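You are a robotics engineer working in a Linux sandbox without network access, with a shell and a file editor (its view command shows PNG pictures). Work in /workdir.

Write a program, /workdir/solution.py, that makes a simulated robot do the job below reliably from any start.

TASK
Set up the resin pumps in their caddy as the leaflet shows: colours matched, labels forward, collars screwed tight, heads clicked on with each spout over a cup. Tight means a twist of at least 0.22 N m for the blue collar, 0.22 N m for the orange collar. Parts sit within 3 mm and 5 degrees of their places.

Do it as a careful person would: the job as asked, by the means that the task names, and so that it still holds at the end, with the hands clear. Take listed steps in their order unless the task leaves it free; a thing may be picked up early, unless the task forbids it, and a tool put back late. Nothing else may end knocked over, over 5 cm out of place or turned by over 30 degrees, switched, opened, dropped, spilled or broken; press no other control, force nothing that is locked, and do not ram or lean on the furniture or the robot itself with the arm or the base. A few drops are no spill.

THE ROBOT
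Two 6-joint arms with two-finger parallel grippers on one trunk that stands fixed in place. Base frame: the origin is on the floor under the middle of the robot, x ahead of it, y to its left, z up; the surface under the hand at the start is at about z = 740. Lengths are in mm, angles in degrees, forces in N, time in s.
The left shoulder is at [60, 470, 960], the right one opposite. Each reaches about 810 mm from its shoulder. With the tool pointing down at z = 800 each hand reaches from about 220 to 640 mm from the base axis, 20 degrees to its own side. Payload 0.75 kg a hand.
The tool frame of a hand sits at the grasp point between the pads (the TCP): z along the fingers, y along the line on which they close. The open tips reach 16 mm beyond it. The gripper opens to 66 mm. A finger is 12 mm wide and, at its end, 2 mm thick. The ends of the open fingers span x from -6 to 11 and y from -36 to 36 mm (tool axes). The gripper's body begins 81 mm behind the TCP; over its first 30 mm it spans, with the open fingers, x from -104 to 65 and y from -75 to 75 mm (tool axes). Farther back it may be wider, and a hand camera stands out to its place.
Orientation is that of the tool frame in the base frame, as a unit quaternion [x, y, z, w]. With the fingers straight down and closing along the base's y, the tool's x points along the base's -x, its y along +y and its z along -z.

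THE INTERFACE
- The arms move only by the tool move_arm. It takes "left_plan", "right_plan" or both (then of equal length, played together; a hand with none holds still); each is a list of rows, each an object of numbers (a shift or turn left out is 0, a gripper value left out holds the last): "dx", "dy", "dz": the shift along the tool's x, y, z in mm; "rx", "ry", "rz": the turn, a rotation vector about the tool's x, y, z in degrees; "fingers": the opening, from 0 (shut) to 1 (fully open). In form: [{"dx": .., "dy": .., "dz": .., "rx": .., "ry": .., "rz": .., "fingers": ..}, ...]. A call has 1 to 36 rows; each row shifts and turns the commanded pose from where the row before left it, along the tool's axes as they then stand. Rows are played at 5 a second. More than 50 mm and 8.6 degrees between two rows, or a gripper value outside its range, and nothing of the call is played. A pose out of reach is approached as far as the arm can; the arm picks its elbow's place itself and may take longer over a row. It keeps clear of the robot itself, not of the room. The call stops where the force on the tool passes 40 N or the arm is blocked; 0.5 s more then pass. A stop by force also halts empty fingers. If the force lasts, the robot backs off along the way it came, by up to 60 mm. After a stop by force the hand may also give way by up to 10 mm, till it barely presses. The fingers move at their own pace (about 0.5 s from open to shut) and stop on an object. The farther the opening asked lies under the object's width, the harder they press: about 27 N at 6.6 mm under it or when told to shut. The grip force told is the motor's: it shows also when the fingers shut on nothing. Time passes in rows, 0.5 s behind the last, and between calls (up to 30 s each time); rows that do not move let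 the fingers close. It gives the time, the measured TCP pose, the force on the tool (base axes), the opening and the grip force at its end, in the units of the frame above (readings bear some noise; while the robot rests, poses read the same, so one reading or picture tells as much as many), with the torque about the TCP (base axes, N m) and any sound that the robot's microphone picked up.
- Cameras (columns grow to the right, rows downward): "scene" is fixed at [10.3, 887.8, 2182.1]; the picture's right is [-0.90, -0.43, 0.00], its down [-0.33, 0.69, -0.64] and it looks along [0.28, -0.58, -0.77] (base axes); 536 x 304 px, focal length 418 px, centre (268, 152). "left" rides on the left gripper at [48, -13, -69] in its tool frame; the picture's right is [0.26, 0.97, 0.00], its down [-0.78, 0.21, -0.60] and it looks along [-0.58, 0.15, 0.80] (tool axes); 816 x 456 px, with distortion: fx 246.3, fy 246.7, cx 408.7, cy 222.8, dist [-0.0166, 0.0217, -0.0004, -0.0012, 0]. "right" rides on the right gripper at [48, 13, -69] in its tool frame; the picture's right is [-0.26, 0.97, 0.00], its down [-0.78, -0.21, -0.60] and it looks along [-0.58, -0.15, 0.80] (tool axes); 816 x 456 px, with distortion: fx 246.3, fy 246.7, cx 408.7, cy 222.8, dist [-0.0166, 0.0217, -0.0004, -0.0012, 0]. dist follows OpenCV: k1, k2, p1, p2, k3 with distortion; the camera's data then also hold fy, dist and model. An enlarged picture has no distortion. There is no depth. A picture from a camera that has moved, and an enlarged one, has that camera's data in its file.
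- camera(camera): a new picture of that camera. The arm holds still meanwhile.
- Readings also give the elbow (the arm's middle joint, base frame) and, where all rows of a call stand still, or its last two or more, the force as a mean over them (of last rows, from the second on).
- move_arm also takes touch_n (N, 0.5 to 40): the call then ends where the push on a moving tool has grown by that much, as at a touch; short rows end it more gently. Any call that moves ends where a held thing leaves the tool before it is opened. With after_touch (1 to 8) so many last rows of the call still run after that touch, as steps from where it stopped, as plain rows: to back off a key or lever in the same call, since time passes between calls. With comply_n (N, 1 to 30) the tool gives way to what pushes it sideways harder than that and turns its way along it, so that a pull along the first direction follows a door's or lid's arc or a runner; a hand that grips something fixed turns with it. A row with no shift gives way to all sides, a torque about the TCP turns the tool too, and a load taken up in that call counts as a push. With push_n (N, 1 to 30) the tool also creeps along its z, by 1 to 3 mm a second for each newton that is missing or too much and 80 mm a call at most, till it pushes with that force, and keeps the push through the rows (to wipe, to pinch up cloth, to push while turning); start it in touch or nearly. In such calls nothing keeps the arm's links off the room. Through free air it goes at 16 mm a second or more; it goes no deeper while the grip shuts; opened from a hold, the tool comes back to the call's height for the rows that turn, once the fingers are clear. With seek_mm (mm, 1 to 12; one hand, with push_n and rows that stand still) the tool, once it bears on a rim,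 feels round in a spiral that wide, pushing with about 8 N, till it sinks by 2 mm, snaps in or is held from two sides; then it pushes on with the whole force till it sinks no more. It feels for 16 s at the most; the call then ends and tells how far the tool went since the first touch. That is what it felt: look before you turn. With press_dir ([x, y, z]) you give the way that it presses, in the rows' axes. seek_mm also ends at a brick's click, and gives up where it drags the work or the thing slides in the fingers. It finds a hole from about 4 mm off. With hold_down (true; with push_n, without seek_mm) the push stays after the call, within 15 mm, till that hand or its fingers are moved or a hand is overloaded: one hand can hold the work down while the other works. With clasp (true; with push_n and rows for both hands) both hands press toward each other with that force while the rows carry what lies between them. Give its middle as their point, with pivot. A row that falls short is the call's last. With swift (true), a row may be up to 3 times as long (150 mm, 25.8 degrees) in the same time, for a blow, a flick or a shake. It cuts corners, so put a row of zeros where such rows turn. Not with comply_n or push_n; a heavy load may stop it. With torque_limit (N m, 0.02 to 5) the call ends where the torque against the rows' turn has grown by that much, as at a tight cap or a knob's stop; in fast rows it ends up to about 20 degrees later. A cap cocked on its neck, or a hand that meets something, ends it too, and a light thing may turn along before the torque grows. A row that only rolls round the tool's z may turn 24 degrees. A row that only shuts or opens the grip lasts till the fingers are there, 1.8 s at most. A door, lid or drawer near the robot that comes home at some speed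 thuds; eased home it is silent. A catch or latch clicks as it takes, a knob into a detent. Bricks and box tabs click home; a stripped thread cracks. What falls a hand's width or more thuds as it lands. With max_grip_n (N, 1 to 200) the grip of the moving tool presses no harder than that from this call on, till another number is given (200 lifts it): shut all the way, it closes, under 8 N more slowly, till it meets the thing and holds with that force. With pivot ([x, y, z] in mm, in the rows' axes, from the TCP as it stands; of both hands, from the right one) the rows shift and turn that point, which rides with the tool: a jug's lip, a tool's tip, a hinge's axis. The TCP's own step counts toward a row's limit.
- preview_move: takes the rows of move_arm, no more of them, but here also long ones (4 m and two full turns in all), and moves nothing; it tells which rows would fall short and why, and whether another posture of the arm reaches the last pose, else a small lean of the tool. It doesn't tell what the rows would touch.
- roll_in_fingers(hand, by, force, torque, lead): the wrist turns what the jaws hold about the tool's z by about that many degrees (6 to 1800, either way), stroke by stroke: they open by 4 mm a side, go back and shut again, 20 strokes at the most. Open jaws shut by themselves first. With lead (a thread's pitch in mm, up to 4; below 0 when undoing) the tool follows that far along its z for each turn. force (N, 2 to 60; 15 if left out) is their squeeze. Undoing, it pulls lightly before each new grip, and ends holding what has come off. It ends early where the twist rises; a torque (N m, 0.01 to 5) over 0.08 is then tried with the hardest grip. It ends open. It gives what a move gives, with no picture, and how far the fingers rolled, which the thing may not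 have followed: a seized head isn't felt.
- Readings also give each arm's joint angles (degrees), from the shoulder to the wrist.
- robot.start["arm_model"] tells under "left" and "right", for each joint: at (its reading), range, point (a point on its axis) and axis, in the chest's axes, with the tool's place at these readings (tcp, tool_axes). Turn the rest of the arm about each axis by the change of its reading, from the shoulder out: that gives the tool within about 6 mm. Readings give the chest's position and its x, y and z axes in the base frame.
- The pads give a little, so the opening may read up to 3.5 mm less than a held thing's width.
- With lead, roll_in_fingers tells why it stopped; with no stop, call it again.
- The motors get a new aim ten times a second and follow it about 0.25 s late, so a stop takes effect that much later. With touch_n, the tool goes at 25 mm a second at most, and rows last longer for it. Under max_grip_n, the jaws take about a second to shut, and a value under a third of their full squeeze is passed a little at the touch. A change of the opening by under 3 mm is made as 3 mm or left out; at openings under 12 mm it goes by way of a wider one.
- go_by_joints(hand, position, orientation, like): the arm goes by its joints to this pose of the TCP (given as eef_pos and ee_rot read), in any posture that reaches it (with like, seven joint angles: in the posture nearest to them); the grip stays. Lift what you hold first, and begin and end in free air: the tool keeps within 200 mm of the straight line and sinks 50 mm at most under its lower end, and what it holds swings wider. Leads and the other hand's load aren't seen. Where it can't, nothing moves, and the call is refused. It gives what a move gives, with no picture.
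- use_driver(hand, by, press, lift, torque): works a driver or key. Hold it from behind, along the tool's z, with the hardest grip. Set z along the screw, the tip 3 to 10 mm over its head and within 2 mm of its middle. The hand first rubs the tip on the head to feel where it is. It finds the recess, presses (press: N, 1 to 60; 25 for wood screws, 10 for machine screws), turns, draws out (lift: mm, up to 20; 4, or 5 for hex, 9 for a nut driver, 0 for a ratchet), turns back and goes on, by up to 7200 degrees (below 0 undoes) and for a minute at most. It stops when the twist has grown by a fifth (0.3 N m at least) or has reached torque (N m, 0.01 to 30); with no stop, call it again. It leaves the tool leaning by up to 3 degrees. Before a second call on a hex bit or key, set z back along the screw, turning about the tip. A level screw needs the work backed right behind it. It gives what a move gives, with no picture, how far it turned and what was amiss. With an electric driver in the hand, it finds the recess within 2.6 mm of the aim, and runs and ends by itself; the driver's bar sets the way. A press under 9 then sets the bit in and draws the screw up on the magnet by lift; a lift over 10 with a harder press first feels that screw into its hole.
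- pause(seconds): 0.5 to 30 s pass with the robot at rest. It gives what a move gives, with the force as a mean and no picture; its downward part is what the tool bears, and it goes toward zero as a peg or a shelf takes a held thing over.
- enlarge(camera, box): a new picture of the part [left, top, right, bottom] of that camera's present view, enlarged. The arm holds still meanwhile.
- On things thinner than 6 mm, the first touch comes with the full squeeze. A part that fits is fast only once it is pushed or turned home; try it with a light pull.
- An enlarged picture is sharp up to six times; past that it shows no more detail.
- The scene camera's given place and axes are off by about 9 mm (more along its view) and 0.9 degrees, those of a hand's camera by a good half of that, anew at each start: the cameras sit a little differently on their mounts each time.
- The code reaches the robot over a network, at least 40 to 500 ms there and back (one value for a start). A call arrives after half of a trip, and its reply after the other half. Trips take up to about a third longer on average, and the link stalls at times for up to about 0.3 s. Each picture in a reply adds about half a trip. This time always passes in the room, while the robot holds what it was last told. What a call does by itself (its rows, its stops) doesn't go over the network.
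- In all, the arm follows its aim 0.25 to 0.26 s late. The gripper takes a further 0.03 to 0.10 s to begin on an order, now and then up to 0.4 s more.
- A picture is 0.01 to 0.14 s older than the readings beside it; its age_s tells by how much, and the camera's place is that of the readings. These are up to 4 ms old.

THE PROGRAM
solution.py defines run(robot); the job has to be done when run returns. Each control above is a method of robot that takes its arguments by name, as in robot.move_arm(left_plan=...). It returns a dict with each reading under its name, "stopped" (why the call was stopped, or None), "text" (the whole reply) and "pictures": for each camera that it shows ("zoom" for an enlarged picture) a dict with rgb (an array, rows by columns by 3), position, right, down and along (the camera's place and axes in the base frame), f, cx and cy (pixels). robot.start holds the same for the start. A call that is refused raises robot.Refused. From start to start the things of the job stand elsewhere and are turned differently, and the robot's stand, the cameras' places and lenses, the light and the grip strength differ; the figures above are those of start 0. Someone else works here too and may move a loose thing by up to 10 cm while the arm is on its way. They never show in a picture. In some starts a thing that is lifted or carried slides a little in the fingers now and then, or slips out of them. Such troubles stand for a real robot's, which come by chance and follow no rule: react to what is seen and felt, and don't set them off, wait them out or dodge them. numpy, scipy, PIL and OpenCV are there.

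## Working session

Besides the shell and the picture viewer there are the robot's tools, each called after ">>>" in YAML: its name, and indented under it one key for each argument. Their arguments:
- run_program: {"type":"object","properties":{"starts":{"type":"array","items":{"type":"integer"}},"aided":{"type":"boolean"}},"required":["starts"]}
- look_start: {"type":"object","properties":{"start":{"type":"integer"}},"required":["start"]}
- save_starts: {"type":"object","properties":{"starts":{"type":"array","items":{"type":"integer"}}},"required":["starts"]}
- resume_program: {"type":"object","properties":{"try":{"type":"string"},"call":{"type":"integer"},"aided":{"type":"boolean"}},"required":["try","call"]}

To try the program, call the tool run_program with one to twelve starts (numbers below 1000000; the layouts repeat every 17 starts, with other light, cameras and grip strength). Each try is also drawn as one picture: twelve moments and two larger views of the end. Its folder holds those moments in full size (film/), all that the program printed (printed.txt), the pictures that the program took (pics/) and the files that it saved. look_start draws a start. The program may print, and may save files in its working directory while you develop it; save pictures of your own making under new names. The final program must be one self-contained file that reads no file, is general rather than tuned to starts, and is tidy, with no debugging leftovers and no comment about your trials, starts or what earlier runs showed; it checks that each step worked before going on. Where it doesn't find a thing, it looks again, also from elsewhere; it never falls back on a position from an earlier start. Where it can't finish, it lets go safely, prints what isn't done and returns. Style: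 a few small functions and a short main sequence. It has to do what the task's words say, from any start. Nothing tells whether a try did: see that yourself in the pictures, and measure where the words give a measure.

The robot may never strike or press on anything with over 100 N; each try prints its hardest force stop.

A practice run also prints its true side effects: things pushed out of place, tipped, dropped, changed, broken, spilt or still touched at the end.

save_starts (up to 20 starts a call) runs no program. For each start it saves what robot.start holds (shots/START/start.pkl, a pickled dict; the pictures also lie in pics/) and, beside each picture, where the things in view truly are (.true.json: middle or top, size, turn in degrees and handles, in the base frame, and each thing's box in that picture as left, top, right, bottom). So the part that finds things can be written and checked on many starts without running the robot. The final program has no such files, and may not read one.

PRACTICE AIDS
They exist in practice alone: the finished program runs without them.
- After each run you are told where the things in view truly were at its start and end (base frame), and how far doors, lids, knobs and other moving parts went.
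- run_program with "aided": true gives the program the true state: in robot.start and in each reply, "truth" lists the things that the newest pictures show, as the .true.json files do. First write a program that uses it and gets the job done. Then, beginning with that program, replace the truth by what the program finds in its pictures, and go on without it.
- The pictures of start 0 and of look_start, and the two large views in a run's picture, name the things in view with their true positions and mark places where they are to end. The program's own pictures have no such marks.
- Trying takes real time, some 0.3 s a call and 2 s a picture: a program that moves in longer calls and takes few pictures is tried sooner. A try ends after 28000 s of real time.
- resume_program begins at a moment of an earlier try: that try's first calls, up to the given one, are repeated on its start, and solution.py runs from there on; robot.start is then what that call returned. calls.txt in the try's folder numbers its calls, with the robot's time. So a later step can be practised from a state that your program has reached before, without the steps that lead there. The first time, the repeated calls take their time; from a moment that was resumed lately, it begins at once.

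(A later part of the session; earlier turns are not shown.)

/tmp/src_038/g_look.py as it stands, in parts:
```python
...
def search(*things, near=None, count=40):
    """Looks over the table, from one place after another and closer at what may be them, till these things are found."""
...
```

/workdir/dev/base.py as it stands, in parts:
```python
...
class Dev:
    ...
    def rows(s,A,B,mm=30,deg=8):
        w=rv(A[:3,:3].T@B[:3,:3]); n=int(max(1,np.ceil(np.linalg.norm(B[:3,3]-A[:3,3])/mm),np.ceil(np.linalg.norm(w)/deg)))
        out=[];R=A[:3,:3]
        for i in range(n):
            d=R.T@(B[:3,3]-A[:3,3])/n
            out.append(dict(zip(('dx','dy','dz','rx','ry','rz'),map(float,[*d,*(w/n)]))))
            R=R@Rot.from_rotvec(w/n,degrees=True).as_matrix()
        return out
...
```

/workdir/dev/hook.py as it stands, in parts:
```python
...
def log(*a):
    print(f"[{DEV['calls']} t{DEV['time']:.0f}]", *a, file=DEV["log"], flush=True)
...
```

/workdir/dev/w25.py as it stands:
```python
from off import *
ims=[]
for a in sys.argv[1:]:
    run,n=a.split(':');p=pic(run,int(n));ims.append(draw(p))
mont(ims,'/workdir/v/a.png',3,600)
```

```bash
cd /workdir; dev/brief 038; grep "SITS.*cup\|fused.*cup" runs/038_start56/log.txt | tail -8 | cut -c1-150; grep -h "SITS" runs/03[38]_*/log.txt | grep -v "vague\|spout\|screwed" | python3 -c "
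import sys,re,collections
D=collections.defaultdict(list)
for l in sys.stdin:
    m=re.search(r'SITS \w+ (\w+) \[(.*)\]',l); v=list(map(float,m[2].split()))
    if v[0]<10: D[m[1]].append(v)
import numpy as np
np.set_printoptions(precision=1,suppress=True)
for k,v in D.items():
    v=np.array(v); print(k,len(v)); 
    for j,n in enumerate(('aside','above','tilt')): print('  ',n,np.sort(v[:,j])[-8:],np.median(v[:,j]),v[:,j].min())
"
```

```text
038_start51 [209] replan blue bottle  8; [794] replan orange cup  8; [799] !! pick_up the orange cup is not where it was; [808] replan orange cup  8; [808] replan orange cup  0; [824] !! pick_up the fingers did not get hold of the orange cup; [877] replan orange cup  8; calls 925 drags 1
038_start52 [110] STOP  arm was blocked; the commanded pose is now the measured one; [181] replan orange bottle  8; calls 772 drags 1
038_start56 calls 804 drags 2
038_start57 [80] STOP  arm was blocked; the commanded pose is now the measured one; calls 753 drags 2
038_start58 [191] replan blue bottle  8; [332] replan blue collar  8; [332] replan blue collar  0; [332] replan blue collar  -4; [332] >> draw_out blue collar; [346] again blue collar  -4; [355] replan blue collar  8; [618] heard: pop; calls 792 drags 1
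038_start59 [142] replan orange bottle  8; [230] replan bottle  8; [259] replan blue bottle  8; calls 819 drags 1
038_start60 calls 714 drags 2
038_start61 [81] STOP  arm was blocked; the commanded pose is now the measured one; [313] replan blue collar  8; [313] replan blue collar  0; [313] replan blue collar  -4; [313] >> draw_out blue collar; [329] again blue collar  -4; [338] replan blue collar  8; [715] replan orange cup  8; calls 768 drags 2
038_start63 [141] !! pick_up the blue bottle is not where it was; calls 755 drags 1
038_start65 [80] LEFT; [158] replan blue bottle  8; [249] replan bottle  8; [279] replan orange bottle  8; calls 820 drags 2
038_start66 [78] STOP  arm was blocked; the commanded pose is now the measured one; [332] replan blue collar  8; [332] replan blue collar  0; [332] replan blue collar  -4; [728] !! set_down the orange cup cannot be set down as it is held; calls 833 drags 2
038_start67 [97] STOP  arm was blocked; the commanded pose is now the measured one; [516] !! pick_up the blue head has slipped out of the fingers; [536] !! hand_over the blue head is not where it was; [537] !! set_down the blue head cannot be set down as it is held; calls 789 drags 2
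[775 t1509]   fused orange cup q 0.85 seen 0.92 chi 1 err [-5.9 -1.4 -0.9] tilt 0/2 yaw -34/6
[776 t1509]   fused orange cup q 0.72 seen 0.80 chi 3 err [-5.9 -1.1 -1. ] tilt 0/2 yaw -34/6
[791 t1542]   fused orange cup q 0.76 seen 0.92 chi 7 err [-5.6 -1.4 -2.3] tilt 3/17 yaw -33/0
[791 t1542] SITS orange cup [2.5 0.7 3.5 0. ]
[801 t1560]   fused blue cup q 0.89 seen 0.83 chi 2 err [-4.8 -1.1 -0.4] tilt 0/0 yaw -4/96
[801 t1560] SITS blue cup [ 0.9 -0.3  0.1  0. ]
[803 t1563]   fused orange cup q 0.63 seen 0.86 chi 6 err [-5.2 -2.1 -2.5] tilt 4/17 yaw -33/0
[803 t1563] SITS orange cup [2.8 0.6 3.8 0. ]
bottle 48
   aside [1.3 1.3 1.3 1.4 1.4 1.5 1.5 1.8] 0.75 0.1
   above [0.4 0.4 0.5 0.5 0.6 0.7 0.9 1. ] -0.2 -1.1
   tilt [0.5 0.5 0.5 0.5 0.6 0.6 0.6 0.7] 0.35 0.0
pump 48
   aside [2.3 2.3 2.4 2.4 2.4 2.5 2.7 3.1] 1.8 0.4
   above [-0.2 -0.2 -0.1 -0.1  0.   0.1  0.4  0.9] -1.1 -1.8
   tilt [0.5 0.5 0.6 0.6 0.7 0.7 0.7 0.7] 0.3 0.0
collar 48
   aside [1.6 1.7 1.7 1.8 1.9 2.1 2.3 2.6] 1.25 0.3
   above [1.6 1.6 1.6 1.6 1.7 1.9 4.1 4.4] 1.1 0.2
   tilt [0.8 0.8 0.8 0.8 1.1 1.6 5.  7. ] 0.5 0.1
head 48
   aside [1.5 1.5 1.6 1.6 1.7 1.7 1.9 2.1] 0.9 0.1
   above [3.  3.1 3.1 3.2 3.2 3.2 3.3 3.8] 2.0 -0.0
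   tilt [5.8 5.8 6.  6.1 6.1 6.1 6.1 6.2] 3.8499999999999996 0.0
cup 103
   aside [2.8 4.  4.1 4.3 4.4 4.9 7.6 9.1] 1.4 0.3
   above [ 0.9  1.4  1.5  2.5  3.8  4.4  5.5 11.5] -0.2 -9.4
   tilt [ 4.  14.7 18.2 18.7 19.  22.5 38.3 47. ] 0.4 0.1
```

```bash
cd /workdir; W=150 dev/lg 038_start56 768 804 | grep -v "settle\|fine\|plan_tr\|caddy q\|head" | head -50; grep PIC runs/038_start56/log.txt | tail -12 | tr '\n' ' '; sed -n 1,98p src/g_look.py
```

```text
[768] PIC 229 left f 370
[768] orange cup q 0.84 seen 0.91 chi 1 [-5.4 -2.4 -1.3] tilt 2/4 yaw -34/6
[769] PIC 230 right f 885
[769] orange cup q 0.71 seen 0.80 chi 3 [-5.4 -2.2 -1. ] tilt 2/4 yaw -34/6
[769] SITS vague orange cup [0.1 0.4 0. ]
[770] left 3 [278.1, -39.7, 822.4] F [-5.0, 7.2, 2.7] w 33.0 
[771] PIC 231 left f 360
[771] orange cup q 0.82 seen 0.90 chi 2 [-5.2 -1.4 -1.4] tilt 0/3 yaw -34/6
[772] PIC 232 right f 899
[772] orange cup q 0.71 seen 0.80 chi 6 [-5.1 -1.1 -1.1] tilt 0/3 yaw -34/6
[773] left 4 [281.4, -42.4, 811.0] F [-1.8, 2.7, 3.3] w 33.0 
[774] left 4 [279.3, -39.8, 808.1] F [-0.2, -1.1, 2.5] w 33.0 
[775] PIC 233 left f 398
[775] orange cup q 0.85 seen 0.92 chi 1 [-5.9 -1.4 -0.9] tilt 0/2 yaw -34/6
[776] PIC 234 right f 976
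[776] orange cup q 0.72 seen 0.80 chi 3 [-5.9 -1.1 -1. ] tilt 0/2 yaw -34/6
[777] left 3 [279.2, -39.3, 804.5] F [1.8, -1.7, 3.3] w 33.0 
[778] left 3 [279.1, -38.4, 801.1] F [0.1, 0.0, 4.1] w 33.0 
[779] left 3 [280.2, -38.8, 800.6] F [-1.9, 1.2, 3.0] w 33.0 
[780] left 3 [280.7, -39.0, 798.4] F [-0.4, 1.1, 3.2] w 33.0 
[781] left 3 [280.5, -40.3, 796.4] F [-0.6, -0.4, 4.1] w 33.0 
[782] left 3 [280.4, -40.8, 795.9] F [-0.3, -0.4, 4.4] w 33.0 
[783] left 3 [280.1, -41.1, 793.9] F [-1.1, 1.7, 6.4] w 32.8 
[784] left 3 [279.5, -40.2, 789.1] F [-2.0, 0.1, 5.5] w 31.3 
[785] left 3 [279.2, -40.1, 786.6] F [-3.3, 1.7, 5.6] w 30.9 
[785] << ease_down -3.6
[786] right 27 [274.0, -485.2, 997.2] F [5.2, 0.8, 1.9] w 65.9 
[786] >> let_go left 53.0
[787] left 2 [278.8, -38.9, 782.5] F [-0.1, -1.3, 3.5] w 52.7 
[788] left 6 [293.4, -8.2, 813.6] F [5.7, -7.4, -6.6] w 52.7 
[788] >> locate orange cup 1
[789] left 19 [270.6, 480.2, 1000.0] F [5.9, -1.2, 2.5] w 52.7 
[790] right 22 [226.2, -29.8, 885.7] F [-2.1, -9.6, 0.2] w 65.9 
[791] PIC 235 right f 1123
[791] orange cup q 0.76 seen 0.92 chi 7 [-5.6 -1.4 -2.3] tilt 3/17 yaw -33/0
[791] SITS orange cup [2.5 0.7 3.5 0. ]
[792] right 8 [332.8, -62.4, 994.9] F [-3.7, -8.5, -2.0] w 65.9 
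[793] PIC 236 right f 779
[794] right 10 [404.4, -109.2, 1001.1] F [-10.3, -6.2, -3.0] w 65.9 
[795] PIC 237 right f 758
[795] SITS spout -0.9965715387539148
[796] right 14 [233.7, -45.5, 994.6] F [0.3, 2.3, -2.4] w 65.9 
[797] PIC 238 right f 1091
[798] right 12 [188.9, -63.1, 975.0] F [0.4, 9.0, -1.5] w 65.9 
[799] PIC 239 right f 768
[799] SITS spout -0.7920295818050338
[799] >> install blue cup blue
[799] >> locate blue cup 1
[800] right 10 [336.1, -41.6, 955.7] F [-4.2, -9.1, -2.4] w 65.9 
[801] PIC 240 right f 1371
[769 t1503] PIC 230 right f 885 [771 t1506] PIC 231 left f 360 [772 t1506] PIC 232 right f 899 [775 t1509] PIC 233 left f 398 [776 t1509] PIC 234 right f 976 [791 t1542] PIC 235 right f 1123 [793 t1545] PIC 236 right f 779 [795 t1548] PIC 237 right f 758 [797 t1552] PIC 238 right f 1091 [799 t1556] PIC 239 right f 768 [801 t1560] PIC 240 right f 1371 [803 t1563] PIC 241 right f 1069 # ---------------------------------------------------------------- looking

SEARCH_SPOTS = [(540, -70), (480, -330), (500, 160), (440, -480), (630, 200), (610, -400), (400, 280),
                (330, -80), (300, -320), (300, 150), (650, 50), (640, -200), (560, 380), (300, -520), (580, -560)]
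LOOSE = ("bottle", "collar", "head", "cup")


def by_nearness(point):
    return sorted(world.arms, key=lambda arm: norm(arm.shoulder - point))


def make_way(arm):
    """Takes the other arm aside, unless it holds something."""
    if not arm.other().held:
        try:
            park(arm.other())
        except Trouble:
            if not arm.held:
                park(arm)
                park(arm.other())


def look(arms, target, *wishes):
    """Brings the camera that is best placed to look at a target, the first arm's if it is about as good; gives that arm."""
    choices = [(cost + 2.5 * rank, q, arm) for rank, arm in enumerate(arms) for cost, q in viewpoints(arm, target, *wishes)]
    if not choices:
        raise Trouble("no camera can get a view")
    _, q, arm = min(choices, key=lambda choice: choice[0])
    make_way(arm)
    go(arm, q, FULL_OPENING)
    return arm


def find_fingers(arm):
    """Learns how the camera sits on its mount from where the fingers show."""
    picture = photograph(arm, carry(arm.pose(), combos((-25, 25), (-55, 55), (-25, 25)).T))
    starts = arm.pose() @ shift(*combos(*[(-7, 0, 7)] * 3))
    fit = max((Fit(picture, arm.hand, T, np.diag(spread(3, 0.4) ** 2)) for T in starts), key=lambda fit: fit.contrast)
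    if fit.quality > 0.7:
        world.fuse(fit.residual, fit.noise)
    return fit.quality > 0.7


def confirm(picture, thing):
    """Tells whether a thing shows where it is believed to be, and learns what the picture tells of it."""
    found = track(picture, thing)
    if found:
        set_label(thing, thing.labels + read_label(picture, thing, thing.pose()))
    return found


def refit(picture, thing):
    """Finds a thing that has slid or tipped a little from where it is believed to be."""
    changes, pivot = np.vstack([np.zeros(6), np.diag(spread(7, 18)), -np.diag(spread(7, 18))]), thing.pivot()
    if thing.parent in world.arms:
        changes = np.vstack([changes, np.outer((-50, -40, -30, -9, 9, 30, 40, 50), np.eye(6)[4])])
    starts = [thing.pose() @ pivot @ twist(change) @ inv(pivot) for change in changes]
    fit = max((Fit(picture, thing, T, thing.covariance(spread(4, 7))) for T in starts), key=lambda fit: fit.quality)
    if fit.quality < GOOD_FIT + 0.12 or match(picture, thing, fit.T)[0] < 0.3:
        return False
    thing.put(fit.T, spread(6, 8), thing.parent)
    world.fuse(fit.residual, fit.noise)
    return True


def recognise(arm, thing):
    """Looks at a thing from where the arm stands, and round about if it has moved; tells whether it was found."""
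    picture = photograph(arm, thing.marks(100, 12))
    if confirm(picture, thing) or thing.kind in LIES and refit(picture, thing):
        return True
    fit = discover(photograph(arm, thing.marks(100, 110)), thing, thing.middle())
    if fit:
        adopt(fit)
    return bool(fit) and confirm(photograph(arm, thing.marks(100, 12)), thing)


def view(thing, slant, directions, arms=None):
    """Looks at a thing from another direction than those listed and adds it to them; tells whether it was found."""
    arm = look(arms or by_nearness(thing.middle()), thing.middle(), 130 + thing.radius, slant, directions, thing)
    directions.append(thing.middle() - arm.camera.pose()[:3, 3])
    return recognise(arm, thing)


def scan(spot, things, slant):
    """Looks over the table round a spot for these things; gives places where their colours show unexplained."""
    arm = look(by_nearness(spot), spot, 330, slant)
    picture = photograph(arm, spot + combos((-150, 150), (-150, 150), (0, 90)).T)
    for thing in world.all("caddy", "rack", "board"):
        if thing.known:
            track(picture, thing)
    for thing in things:
        fit = not thing.known and discover(picture, thing)
        if fit:
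            adopt(fit)
            confirm(picture, thing)
    return [lead for thing in things if not thing.known for lead in likely_spots(picture, thing)[:1]]
```

```bash
cd /workdir/dev; python3 w25.py 038_start56:233 038_start56:234 038_start56:235 038_start56:241; sed -n 112,269p ../src/d_vision.py
```

```text
    picture.logs -= arm.grey
    return picture


def cast(origin, rays, bodies):
    """For each ray: how far it is to the first piece of the (thing, pose) pairs, and that piece's colour."""
    depth, colour = np.full(len(rays), np.inf), np.full(len(rays), "", "U6")
    for thing, T in bodies:
        start, ways = carry(inv(T), origin)[0], rays @ T[:3, :3]
        near = np.flatnonzero(passes(start, ways, thing))
        for piece in thing.pieces if len(near) else ():
            chosen = near[passes(start, ways[near], piece)]
            slope = ways[chosen] @ piece.planes[:, :3].T + 1e-12
            meet = -(piece.planes[:, :3] @ start + piece.planes[:, 3]) / slope
            enter, leave = np.where(slope < 0, meet, 0).max(1), np.where(slope > 0, meet, np.inf).min(1)
            hit = (enter < leave) & (enter > 0) & (enter < depth[chosen])
            depth[chosen[hit]], colour[chosen[hit]] = enter[hit], piece.colour
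    return depth, colour


def passes(start, ways, body):
    """Which rays go through the ball around a thing or piece."""
    offset = body.centre - start
    return np.maximum(ways @ offset, 0) ** 2 > offset @ offset - body.radius ** 2


def posed(things):
    return [(thing, thing.pose()) for thing in things]


# ---------------------------------------------------------------- fitting a model to edges

def outline(picture, thing, T):
    """Samples along the outline of each piece: points of the thing, pixels, normals and colours."""
    hulls = []
    for piece in thing.pieces:
        pixels = picture.pixels(carry(T, piece.corners))
        ring = cv2.convexHull(pixels.astype(np.float32), returnPoints=False)[:, 0]
        edges = pixels[np.roll(ring, -1)] - pixels[ring]
        if piece.colour != "robot":
            hulls.append((piece, ring, edges, np.r_[0, np.cumsum(norm(edges, axis=1) + 1e-9)]))
    step = max(3, sum(hull[3][-1] for hull in hulls) / 700)
    points, normals, colours = [], [], []
    for piece, ring, edges, way in hulls:
        index, part = np.divmod(np.interp(np.arange(step / 2, way[-1], step), way, np.arange(len(way))), 1)
        index, part = index.astype(int), part[:, None]
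        points.append(piece.corners[ring[index]] * (1 - part) + piece.corners[np.roll(ring, -1)[index]] * part)
        normals.append(unit(edges[index, ::-1] * (1, -1)))
        colours += [piece.colour] * len(index)
    points = np.vstack(points)
    return points, picture.pixels(carry(T, points)), np.vstack(normals), np.array(colours)


def visible_outline(picture, thing, T, others):
    """The samples that show as an edge, the colours beyond them, and their share of all such samples."""
    points, pixels, normals, colours = outline(picture, thing, T)
    eye, distance = picture.eye(), norm(carry(T, points) - picture.eye(), axis=1)
    inward, outward = picture.rays(pixels - 1.2 * normals), picture.rays(pixels + 2.5 * normals)
    (inner, inside), (outer, beyond) = cast(eye, inward, [(thing, T)]), cast(eye, outward, [(thing, T)])
    edge = (inside == colours) & (beyond != colours) & (beyond != "robot") & (outer > distance - 1.5)
    shown = edge & picture.holds(pixels)
    for offset in (-5, 0, 5):
        chosen = np.flatnonzero(shown)
        depth, colour = cast(eye, picture.rays(pixels[chosen] + offset * normals[chosen]), others)
        alike = (colour == colours[chosen]) & (depth < outer[chosen]) & (offset > 0)
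        shown[chosen[alike | (depth < np.minimum(distance, inner)[chosen] - 2)]] = False
    return points[shown], pixels[shown], normals[shown], colours[shown], beyond[shown], shown.sum() / max(edge.sum(), 1)


def nearest_edges(picture, pixels, normals, colours, beyond, reach):
    """Along each normal: how far off the best edge of the right kind lies, and how strong it is."""
    offsets = np.arange(-reach - 2, reach + 2.1, 0.5)
    profile = picture.sample(pixels[:, None] + offsets[:, None] * normals[:, None])
    offsets, drop = offsets[3:-3], profile[:, :-6] - profile[:, 6:]
    inner, outer = (np.array([EDGE_WEIGHTS.get(c, (0, 0, 0)) for c in names]) for names in (colours, beyond))
    score = np.einsum("ntc,nc->nt", drop, inner)
    holes, plain = colours == "hole", ~inner.any(1)
    score[holes] = np.maximum(score, -np.einsum("ntc,nc->nt", drop, outer))[holes]
    score[plain] = (np.abs(drop.mean(2)) + 2 * np.abs(drop[..., 0] - drop[..., 2]))[plain]
    best = (score * np.exp(-0.5 * (offsets / reach) ** 2)).argmax(1)
    slope = norm(np.exp(profile[:, :-6]) - np.exp(profile[:, 6:]), axis=2) + 1e-9
    slope *= np.abs(offsets - offsets[best, None]) <= 1.6
    weight = np.maximum(slope - 0.6 * slope.max(1, keepdims=True), 0)
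    return weight @ offsets / weight.sum(1), score[np.arange(len(best)), best]


def edge_slopes(picture, T, points, normals):
    """How far each sample moves along its normal with a twist of the thing."""
    relative = inv(picture.pose()) @ T
    local = carry(relative, points)
    by_shift = np.c_[normals, -(normals * local[:, :2]).sum(1) / local[:, 2]] * picture.f / local[:, 2:]
    by_shift = by_shift @ relative[:3, :3]
    return np.c_[by_shift, np.radians(np.cross(points, by_shift))]


class Fit:
    """A thing's pose as the edges of one picture give it, starting from a guess with that covariance."""

    def __init__(self, picture, thing, guess, covariance):
        self.picture, self.thing, self.T = picture, thing, guess
        others, prior = posed(world.solids(thing)), inv(covariance + np.diag(spread(0.01, 0.01)))
        depth = max(carry(inv(picture.pose()) @ guess, thing.centre)[0, 2], 30)
        blur, reach = max(0.7, 0.25 * picture.f / depth), None
        for _ in range(8):
            points, pixels, normals, *colours, self.seen = visible_outline(picture, thing, self.T, others)
            if len(points) < 20:
                self.quality = self.contrast = self.seen = 0.0
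                return
            if reach is None:
                J = edge_slopes(picture, self.T, points, normals)
                reach = np.clip(2.5 * np.sqrt(((J @ covariance) * J).sum(1).mean()), 4 * blur, 36)
            offset, strength = nearest_edges(picture, pixels, normals, *colours, reach)
            edges, trust = pixels + offset[:, None] * normals, ramp(strength, 0.03, 0.15)
            for step in range(4):
                misfit = ((picture.pixels(carry(self.T, points)) - edges) * normals).sum(1)
                J, scale = edge_slopes(picture, self.T, points, normals), max(blur, reach / (1.5 + step))
                weight = trust / (1 + (misfit / scale) ** 2) ** 2 * min(1, 40 / len(points)) / scale ** 2
                pull = (J.T * weight) @ misfit + prior @ untwist(inv(guess) @ self.T)
                change = -np.linalg.solve((J.T * weight) @ J + prior, pull)
                self.T = self.T @ twist(change)
            misfit = misfit + J @ change
            if reach <= 3 * blur:
                break
            reach = max(3 * blur, reach * 0.62)
        close = 1 / (1 + (misfit / (1.5 * blur)) ** 4)
        self.quality, self.contrast = np.mean(trust * close), np.mean(strength * close)
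        Q, self.slopes = np.linalg.qr(J * np.sqrt(weight)[:, None])
        self.misfit, self.relative = Q.T @ (misfit * np.sqrt(weight)), inv(picture.pose()) @ self.T
        self.noise = np.eye(6) + self.slopes @ np.diag(spread(0.15, 0.1) ** 2) @ self.slopes.T

    def residual(self):
        change = untwist(inv(self.picture.pose() @ self.relative) @ self.thing.pose())
        return self.misfit + self.slopes @ change, self.slopes @ relative_jacobian(self.picture, self.thing)

    def surprise(self):
        """How badly the fit agrees with what is believed: about 6 if it does."""
        misfit, H = self.residual()
        return misfit @ np.linalg.solve(H @ world.covariance @ H.T + self.noise, misfit)


def relative_jacobian(picture, thing):
    return adjoint(inv(thing.pose())) @ (thing.jacobian() - picture.arm.camera.jacobian())


def fit_expected(picture, thing, slack=1.0):
    H = relative_jacobian(picture, thing)
    return Fit(picture, thing, thing.pose(), H @ world.covariance @ H.T + np.diag(spread(slack, slack) ** 2))


def track(picture, thing):
    """Refines what is believed by a thing that shows where it is expected; tells whether it does."""
    fit = fit_expected(picture, thing, 0.5)
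    if fit.quality < GOOD_FIT + 0.25 * ramp(fit.seen, 0.3, 0.05) or fit.surprise() > 40:
        return False
    world.fuse(fit.residual, fit.noise)
    return True
```

View /workdir/v/a.png

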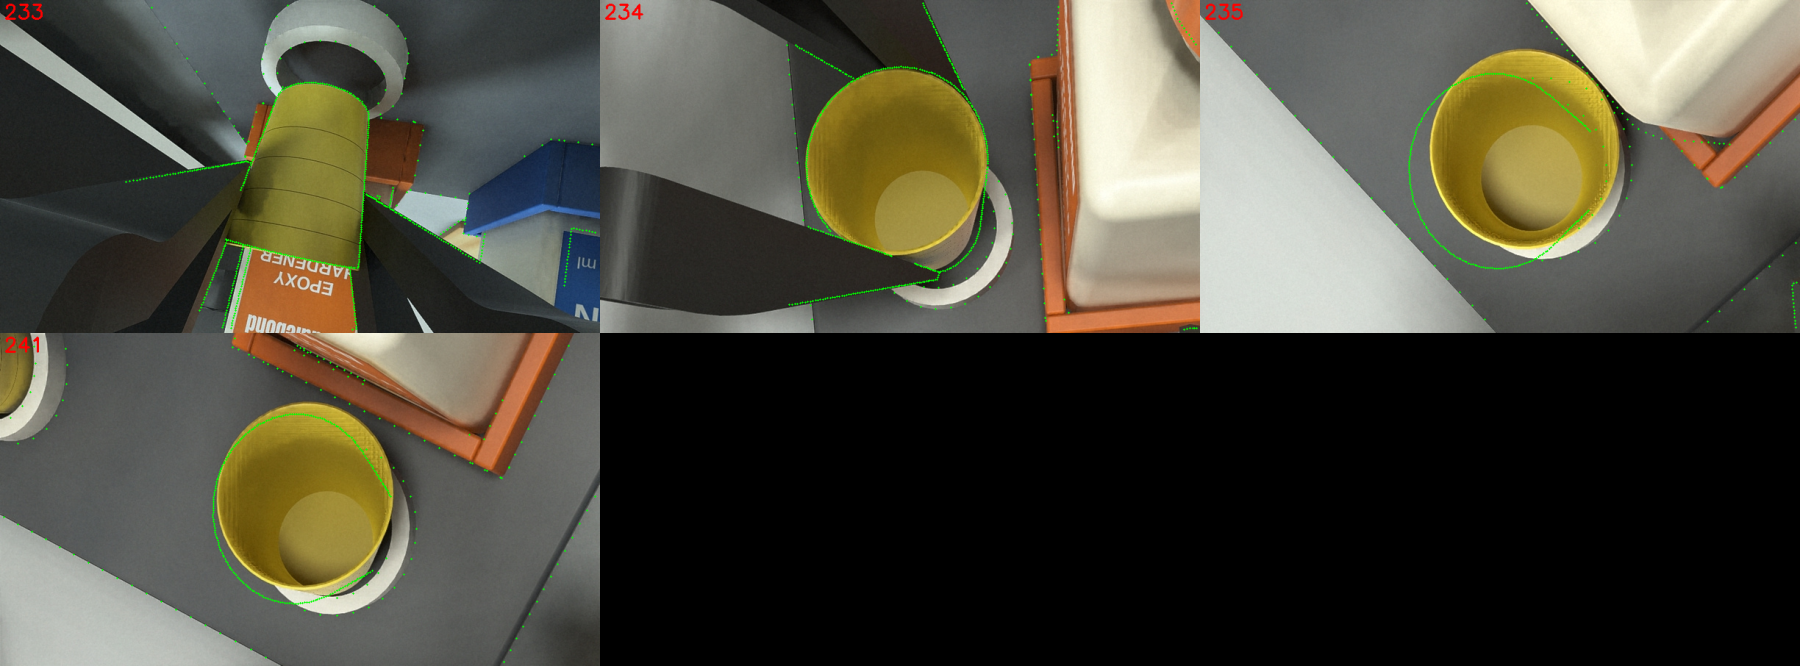

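```bash
cd /workdir; cat > dev/w36.py <<'E'
import re,glob,sys
import numpy as np
for f in sorted(glob.glob(f'/workdir/runs/{sys.argv[1]}*/log.txt')):
    L=open(f).read().split('\n'); cur=None; on=False
    for i,l in enumerate(L):
        if '>> install' in l: cur=l.split('install ')[1]
        if cur and 'cup' in cur and '>> ease_down' in l: on=True; rows=[]; ws=[]
        if on and 'fine' in l:
            m=re.search(r'fine \[(.*)\] z ([\d.]+)',l); rows.append((*map(float,m[1].split()),float(m[2])))
        if on and 'move_arm' in l: ws.append(float(re.search(r' w ([\d.]+)',l)[1]))
        if on and '<< ease_down' in l:
            on=False; nxt=[x for x in L[i:i+40] if 'fused' in x and 'cup' in x][:1]
            tilt=re.search(r'tilt (\S+)',nxt[0])[1] if nxt and 'tilt' in nxt[0] else '?'
            r=[x for x in rows if 760<x[3]<771]
            print(f.split('/')[-2][-2:],cur[:6],'tilt',tilt,'ease',l.split()[-1],'w',ws[0],ws[-1],' '.join(f'{x[3]-756:.0f}:({x[0]/.7:.1f},{x[1]/.7:.1f})' for x in r[:5]))
E
python3 dev/w36.py 038; python3 dev/w36.py 033 | grep -v "tilt [0-3]/[0-3] "
```

```text
51 blue c tilt 2/0 ease -3.3 w 33.0 32.6 15:(-0.6,0.9) 12:(-0.0,0.0) 9:(-0.1,0.1) 7:(-1.0,1.1)
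51 orange tilt 14/43 ease -2.8 w 33.6 32.3 12:(-0.9,0.4) 9:(-0.9,0.4) 7:(-0.1,-0.6) 6:(-0.0,0.0) 4:(-0.0,0.0)
51 orange tilt 1/0 ease -5.3 w 31.0 29.4 
51 orange tilt 0/0 ease -3.9 w 33.0 32.3 14:(-1.0,1.3) 13:(-0.9,0.9) 12:(-0.0,0.0) 8:(-1.4,0.3) 6:(0.0,-0.0)
52 blue c tilt 0/0 ease -0.2 w 33.0 33.0 15:(-0.6,1.0) 14:(-1.0,0.7) 10:(0.3,-0.3) 7:(-0.3,0.0) 6:(-1.1,1.1)
52 orange tilt 0/0 ease -2.8 w 32.1 31.8 13:(-0.1,0.0) 10:(0.6,-0.3) 8:(-1.4,2.0) 6:(-1.0,0.3) 5:(0.0,-0.0)
56 blue c tilt 0/0 ease -2.7 w 33.0 32.8 14:(1.0,0.4) 15:(-0.0,0.0) 12:(-2.1,2.4) 9:(0.9,0.7) 6:(0.1,-0.3)
56 orange tilt 3/17 ease -3.6 w 33.0 30.9 14:(1.0,-0.6) 11:(1.1,-1.4) 10:(-0.3,-0.9) 8:(-1.0,-0.6) 6:(-0.6,1.1)
57 blue c tilt 2/0 ease -2.5 w 33.0 32.1 14:(0.4,1.0) 11:(-0.1,1.6) 9:(-0.3,-0.3) 5:(0.6,-0.0)
57 orange tilt 0/0 ease -2.8 w 32.4 31.5 13:(-0.3,-0.1) 12:(-1.9,1.0) 10:(0.4,-0.3) 9:(-0.3,0.6) 5:(-0.0,0.0)
58 blue c tilt 1/0 ease -2.9 w 33.0 32.2 15:(0.6,0.7) 12:(-0.7,0.3) 10:(0.0,0.3) 6:(0.7,0.0)
58 orange tilt 0/0 ease -1.6 w 32.0 32.0 13:(0.3,0.3) 9:(1.0,-0.7) 7:(0.1,0.7)
59 blue c tilt 1/0 ease -4.7 w 32.5 31.5 14:(0.1,-0.1) 12:(-0.1,-0.1) 9:(0.1,-0.4) 5:(0.0,-0.0)
59 orange tilt 0/0 ease -5.0 w 34.3 33.0 12:(2.0,-1.9) 14:(0.1,1.1) 12:(-1.0,0.3) 10:(-0.4,0.1) 6:(0.3,-0.3)
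60 blue c tilt 0/0 ease -1.7 w 34.2 33.7 14:(0.9,0.9) 10:(0.4,-0.3) 7:(-0.3,1.0) 6:(-0.9,1.0) 4:(-0.0,0.0)
60 orange tilt 1/0 ease -2.3 w 32.6 31.3 14:(-0.9,-0.1) 12:(-0.9,1.1) 8:(-1.0,-0.6) 7:(-0.4,-0.1) 6:(-0.0,0.0)
61 blue c tilt 0/0 ease -1.9 w 32.8 31.9 15:(-1.7,1.0) 15:(-0.4,0.7) 12:(0.1,-0.0) 8:(-0.4,-0.1) 4:(0.0,-0.0)
61 orange tilt 19/19 ease -1.9 w 32.9 31.3 14:(-0.1,0.1) 9:(0.7,-0.4) 6:(1.1,-0.6) 5:(0.0,0.0)
61 orange tilt 0/0 ease -2.3 w 34.2 32.8 14:(-1.9,0.1) 14:(-0.3,0.4) 10:(1.3,-0.0) 8:(-1.7,0.4) 6:(-0.3,-0.3)
63 blue c tilt 0/0 ease -1.7 w 34.0 33.8 14:(1.3,0.9) 12:(-2.0,1.1) 11:(0.7,-0.7) 12:(-0.0,0.0) 8:(-1.0,0.9)
63 orange tilt 0/0 ease -2.2 w 33.2 32.5 14:(0.6,-0.3) 10:(0.9,-0.1) 7:(-0.3,0.6)
65 blue c tilt 1/0 ease -3.9 w 32.2 31.4 13:(0.6,0.3) 10:(0.6,0.0) 9:(-2.0,1.1) 7:(0.3,0.3) 5:(0.0,0.0)
65 orange tilt 0/0 ease -2.7 w 31.8 30.7 14:(1.4,0.1) 12:(1.3,0.0) 9:(-1.1,0.3) 5:(0.0,-0.0)
66 blue c tilt 0/0 ease -1.7 w 32.1 31.8 12:(0.7,-2.1) 14:(-0.9,-0.6) 14:(-0.0,0.0) 9:(-0.4,-0.4) 6:(-0.3,-0.0)
66 orange tilt 0/0 ease -5.9 w 31.8 30.1 
66 orange tilt 4/19 ease -2.4 w 33.0 31.3 13:(1.6,-0.4) 13:(-0.9,-0.1) 10:(1.3,-0.4) 6:(0.7,-0.7) 5:(-1.1,1.3)
66 orange tilt 0/0 ease -3.9 w 34.4 32.9 15:(-0.6,1.3) 12:(-0.1,-0.4) 10:(-1.3,0.1) 8:(-0.6,-0.0) 5:(-0.0,0.0)
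67 blue c tilt 0/0 ease -2.2 w 32.2 31.2 14:(-1.4,1.1) 11:(0.9,-0.6) 8:(-0.3,0.3) 4:(0.0,-0.0)
67 orange tilt 0/0 ease -4.4 w 32.5 30.8 12:(0.0,-0.0) 10:(0.4,-0.4) 6:(1.4,-1.0) 6:(-0.4,0.3) 4:(0.0,0.0)
36 blue c tilt 0/6 ease 5.8 w 31.4 31.4 14:(1.0,0.1) 11:(-0.0,0.0) 7:(0.6,-0.9) 6:(1.1,0.7) 6:(-0.0,0.0)
36 orange tilt 22/19 ease -1.7 w 32.5 31.1 14:(0.0,0.7) 12:(-0.0,2.0) 12:(-0.7,1.1) 9:(-1.6,0.7) 8:(0.1,-0.1)
44 orange tilt 19/20 ease -3.3 w 34.2 31.4 13:(0.1,0.0) 8:(1.4,-1.3) 8:(-1.1,0.6) 6:(0.9,-0.6) 5:(0.0,0.0)
```

```bash
cd /workdir; wc -l src/*.py; cat src/j_steps.py src/z_main.py
```

```text
   242 src/a_geometry.py
   117 src/b_world.py
   264 src/c_arm.py
   269 src/d_vision.py
   242 src/e_find.py
   186 src/f_plan.py
   186 src/g_look.py
   244 src/h_grip.py
   413 src/i_hands.py
   213 src/j_steps.py
    50 src/z_main.py
  2426 total
# ---------------------------------------------------------------- the steps of the leaflet

COLLAR_RESTING, COLLAR_HOME, COLLAR_GRIP, COLLAR_WIDTH = -3.7, -12.9, 15.0, 35.7
PITCH, STROKE = 3.0, 268
TWISTS = (0.3, 0.28, 0.26)  # N m; the lesser ones are for fingers that slip before the first
HEAD_HOME, HEAD_TOP = 24.0, 25.0


def learn_label(bottle):
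    """Looks at a bottle from one side after another till its label shows."""
    directions = []
    while len(directions) < 4 and not label_of(bottle):
        view(bottle, 55, directions)
    return label_of(bottle)


def place_for(thing, colour):
    """Where the leaflet puts a thing; None for a bottle whose label does not show."""
    caddy = world.one("caddy")
    if thing.kind == "bottle":
        if not learn_label(thing):
            return None
        thing.colour, face = label_of(thing)
        return Place(thing, caddy, shift(*POCKET[thing.colour], CADDY_FLOOR) @ turn("z", -90 * face), (48, 34))
    if thing.kind == "cup":
        return Place(thing, caddy, shift(*RING[colour], CADDY_FLOOR), (32, 18))
    if thing.kind == "pump":
        return Place(thing, world.one("bottle", colour), shift(z=BOTTLE_HEIGHT), PUMP_HEIGHTS)
    pump = world.one("pump", colour)
    if thing.kind == "collar":
        return Place(thing, pump, shift(z=COLLAR_RESTING), (54, 34, 16))
    forward = turn("z", yaw_of(caddy.pose()) - 90 - yaw_of(pump.pose()))
    return Place(thing, pump, shift(z=HEAD_HOME) @ forward, (32, 22))


def misplacement(thing, place):
    """How far a thing is from its place: aside and above in mm, tilted and turned in degrees."""
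    T = inv(place.pose()) @ thing.pose()
    return norm(T[:2, 3]), T[2, 3], angle_between(T[:3, 2], UP), yaw_of(T) * (SYMMETRY[thing.kind] > 0)


def sits(thing, place):
    aside, above, tilted, turned = misplacement(thing, place)
    log("SITS", thing, np.array([aside, above, tilted, turned]))
    return aside < 4.5 and above < HEADROOM[thing.kind] and tilted < 8 and abs(turned) < 30


def centre_on(thing, base, doubt, height=None):
    """Takes a round thing to be upright on the axis of its base, at this height or as high as it was."""
    height = height or (inv(base.pose()) @ thing.pose())[2, 3]
    thing.put(likeness(thing, base.pose() @ shift(z=height), thing.pose()), doubt, base)


def install(thing, colour=None):
    """Brings a thing into its place and sees that it sits there."""
    for _ in range(5):
        locate(thing, 1)
        place = place_for(thing, colour)
        if place and sits(thing, place):
            return thing.put(thing.pose(), spread(0.5, 0.5), place.base)
        carry_towards(thing, place)
    raise Trouble(f"the {thing} does not get to its place")


def from_above(thing, tool, width, headings=HEADINGS):
    """The arm, grip, width and posture with which a tool pose on a thing's axis is best reached."""
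    grips, choices = Grips(tool[None], [width], 0.0, headings), []
    for arm in world.arms:
        options = Options(arm, thing, thing.pose(), 0, grips)
        choices += [(options.costs[grip] + abs(options.q[1][grip][5]) / 90, options, grip) for grip in options.ranked()]
    if not choices:
        raise Trouble(f"the {thing} cannot be reached from above")
    _, options, grip = min(choices, key=lambda choice: choice[0])
    return options.arm, thing, *grips.one(grip), options.q[0][grip]


def spin(arm, angle, pace, sink=0.0, **options):
    """Turns the tool about its axis by the last joint while it sinks by so much; gives why it stopped."""
    end = fine_step(arm, (0, 0, 0), -sink * UP, sinking=True) + angle * np.eye(6)[5]
    return follow(arm, np.linspace(arm.joints(), end, int(abs(angle) / 5) + 2)[1:], 35, pace, **options)


def stroke(arm, collar, angle, pace, torque):
    """Takes a fresh grip on the collar and screws it on; tells whether it came to resist with this torque."""
    set_fingers(arm, opening_for(COLLAR_WIDTH))
    spin(arm, -STROKE / 2 - arm.readings[5], 8)
    goal = likeness(collar, collar.pose(), arm.pose() @ turn("y", 180)) @ shift(z=COLLAR_GRIP) @ turn("y", 180)
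    settle(arm, goal, 2, tries=3)
    centre(arm, goal)
    set_fingers(arm, 0)
    if abs(arm.opening - COLLAR_WIDTH + 1) > 3:
        raise Trouble(f"the fingers have missed the {collar}")
    start, thread = arm.readings[5], max(collar.local[2, 3] - COLLAR_HOME, 0)
    stopped = spin(arm, angle, pace, min(angle * PITCH / 360, thread), torque_limit=torque)
    collar.local = shift(z=-min((arm.readings[5] - start) * PITCH / 360, thread)) @ collar.local
    log("ROLL", round(arm.readings[5] - start), torque, stopped)
    return "torque" in (stopped or "")


def tighten(collar):
    """Screws a collar down till it resists, proves the twist slowly, and sees that it is all the way down."""
    arm, *grip = from_above(collar, shift(z=COLLAR_GRIP) @ turn("y", 180), COLLAR_WIDTH)
    bottle, pump = world.one("bottle", collar.colour), world.one("pump", collar.colour)
    close_on(arm, *grip)
    collar.put(shift(*collar.middle() - collar.centre), spread(1, 1), pump)
    try:
        tight = any(stroke(arm, collar, STROKE, 8, 0.15) and any(stroke(arm, collar, 24, 1, torque) for torque in TWISTS)
                    for _ in range(8))
    finally:
        let_go(arm, opening_for(COLLAR_WIDTH))
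        centre_on(collar, pump, (0.4, 0.4, 3, 3, 3, 3))
        bottle.loosen(2 * NUDGED)
    locate(collar, 2)
    _, above, tilted, _ = misplacement(collar, place_for(collar, collar.colour))
    log("SITS screwed", tight, above + COLLAR_RESTING - COLLAR_HOME, tilted)
    if not tight or above + COLLAR_RESTING > COLLAR_HOME + 4.5 or tilted > 6:
        raise Trouble(f"the {collar} is not screwed tight")


def press_till_snap(arm, head):
    """Pushes straight down with the fingertips, harder and harder and rocking them in between, till the head snaps."""
    per_newton, force = -np.degrees(arm.screws(carry(arm.pose(), FINGERTIPS)[0])[2]) / 1000 / JOINT_STIFFNESS, 0
    for more in (20, 5, 5):
        if not head.fast:
            if strain_by(arm, more * per_newton):
                return
            force += more
        if not head.fast and wiggle(arm, FINGERTIPS):
            return
    strain_by(arm, -force * per_newton)


def click_on(head):
    """Presses a head onto its stem."""
    arm, _, grip, _, posture = from_above(head, shift(z=HEAD_TOP) @ turn("y", 180) @ shift(*-FINGERTIPS), 0)
    approach(arm, head, grip, 15, posture)
    goal = shift(*carry(head.pose(), HEAD_TOP * UP)[0]) @ turn("z", yaw_of(arm.pose())) @ turn("x", 180) @ shift(*-FINGERTIPS)
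    settle(arm, goal @ shift(z=-6), 2, tries=3)
    ease_down(arm, goal @ shift(z=3), FINGERTIPS, 5, loose=False)
    press_till_snap(arm, head)
    slide(arm, arm.pose() @ shift(z=-BACK_OFF))
    head.loosen(spread(1, 4))


def aim_spout(head):
    """Turns a head till its spout points at the ring."""
    for _ in range(5):
        head.loosen(spread(1, 3))
        locate(head, 2)
        turned = misplacement(head, place_for(head, head.colour))[3]
        log("SITS spout", turned)
        if abs(turned) < (3 if head.fast else 2):
            return
        arm, *grip = from_above(head, shift(z=22) @ turn("y", 180), 26, [0, 180])
        close_on(arm, *grip)
        head.loosen(spread(1, 3))
        track(photograph(arm, head.marks(100, 12)), head)
        turned = misplacement(head, place_for(head, head.colour))[3]
        spin(arm, turned, 1)
        head.local = head.local @ turn("z", -turned)
        let_go(arm, opening_for(26))
    raise Trouble(f"the spout of the {head} does not stay over its ring")


def fit_pump(pump):
    install(pump, pump.colour)
    centre_on(pump, pump.parent, spread(0.4, 0.4), BOTTLE_HEIGHT)


def fit_collar(collar):
    install(collar, collar.colour)
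    tighten(collar)
    centre_on(collar, world.one("pump", collar.colour), spread(0.4, 0.4))
    collar.fast = True


def fit_head(head):
    """Sets a head on, aims it and clicks it home; one that pops loose while it is turned is clicked on again."""
    for _ in range(4):
        if not head.fast:
            install(head, head.colour)
            aim_spout(head)
        if not head.fast:
            click_on(head)
        aim_spout(head)
        if head.fast:
            return
    raise Trouble(f"the {head} does not click")


def bring_caddy():
    caddy = world.one("caddy")
    if not any(drag_caddy(caddy, leeway) for leeway in np.linspace(1, 1.8, 7)):
        raise Trouble("the caddy does not come within reach")
    world.one("rack").loosen(FLAT / 3)
    find_rack()
    check_loose_things()


def attempt(step, *arguments):
    """Does a step, and does it again from the beginning if it goes wrong; tells whether it worked."""
    for _ in range(4):
        try:
            step(*arguments)
            return True
        except Exception as trouble:
            print(trouble)
            log(traceback.format_exc() if not isinstance(trouble, Trouble) else "")
                recover()
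    return False


def furnish(robot):
    """Sets up the arms and the things to be found."""
    world.begin(robot)
    world.arms += [Arm("left", 1), Arm("right", -1)]
    world.things += [Thing("caddy", caddy_pieces()), Thing("leaflet", leaflet_pieces()),
                     Thing("rack", rack_pieces(*COLOURS)), Thing("board", board_pieces())]
    for colour in COLOURS:
        world.things += [Thing("bottle", bottle_pieces()), Thing("pump", pump_pieces(colour), colour),
                         Thing("collar", collar_pieces(colour), colour), Thing("head", head_pieces(colour), colour),
                         Thing("cup", cup_pieces())]


def fit_bottles():
    for bottle in sorted(world.all("bottle"), key=lambda bottle: bottle.middle()[0]):
        install(bottle)


def fit_cup(colour):
    ring = carry(world.one("caddy").pose(), (*RING[colour], 0))
    free = [cup for cup in world.all("cup") if cup.colour in (None, colour)]
    cup = min(free, key=lambda cup: (cup.colour != colour, norm(cup.middle() - ring)))
    cup.colour = colour
    install(cup, colour)


def look_over():
    """Sees that the later steps have left spouts and cups as they should be."""
    for colour in COLOURS:
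        fit_head(world.one("head", colour))
    for colour in COLOURS:
        fit_cup(colour)


def leaflet_steps():
    """What is to be done, in the order of the leaflet."""
    steps = [("bottles in their pockets", fit_bottles)]
    steps += [(f"{colour} pump in its bottle", fit_pump, world.one("pump", colour)) for colour in COLOURS]
    steps += [(f"{colour} collar tight", fit_collar, world.one("collar", colour)) for colour in COLOURS]
    steps += [(f"{colour} head clicked on", fit_head, world.one("head", colour)) for colour in COLOURS]
    return steps + [(f"cup under the {colour} spout", fit_cup, colour) for colour in COLOURS] + [("last look", look_over)]


def run(robot):
    furnish(robot)
    todo = [("finding the parts", survey), ("caddy within reach", bring_caddy)] + leaflet_steps()
    while todo and attempt(*todo[0][1:]):
        todo.pop(0)
    for arm in world.arms:
        attempt(park, arm)
    print("Not done: " + ", ".join(step[0] for step in todo) if todo else "All done.")
```

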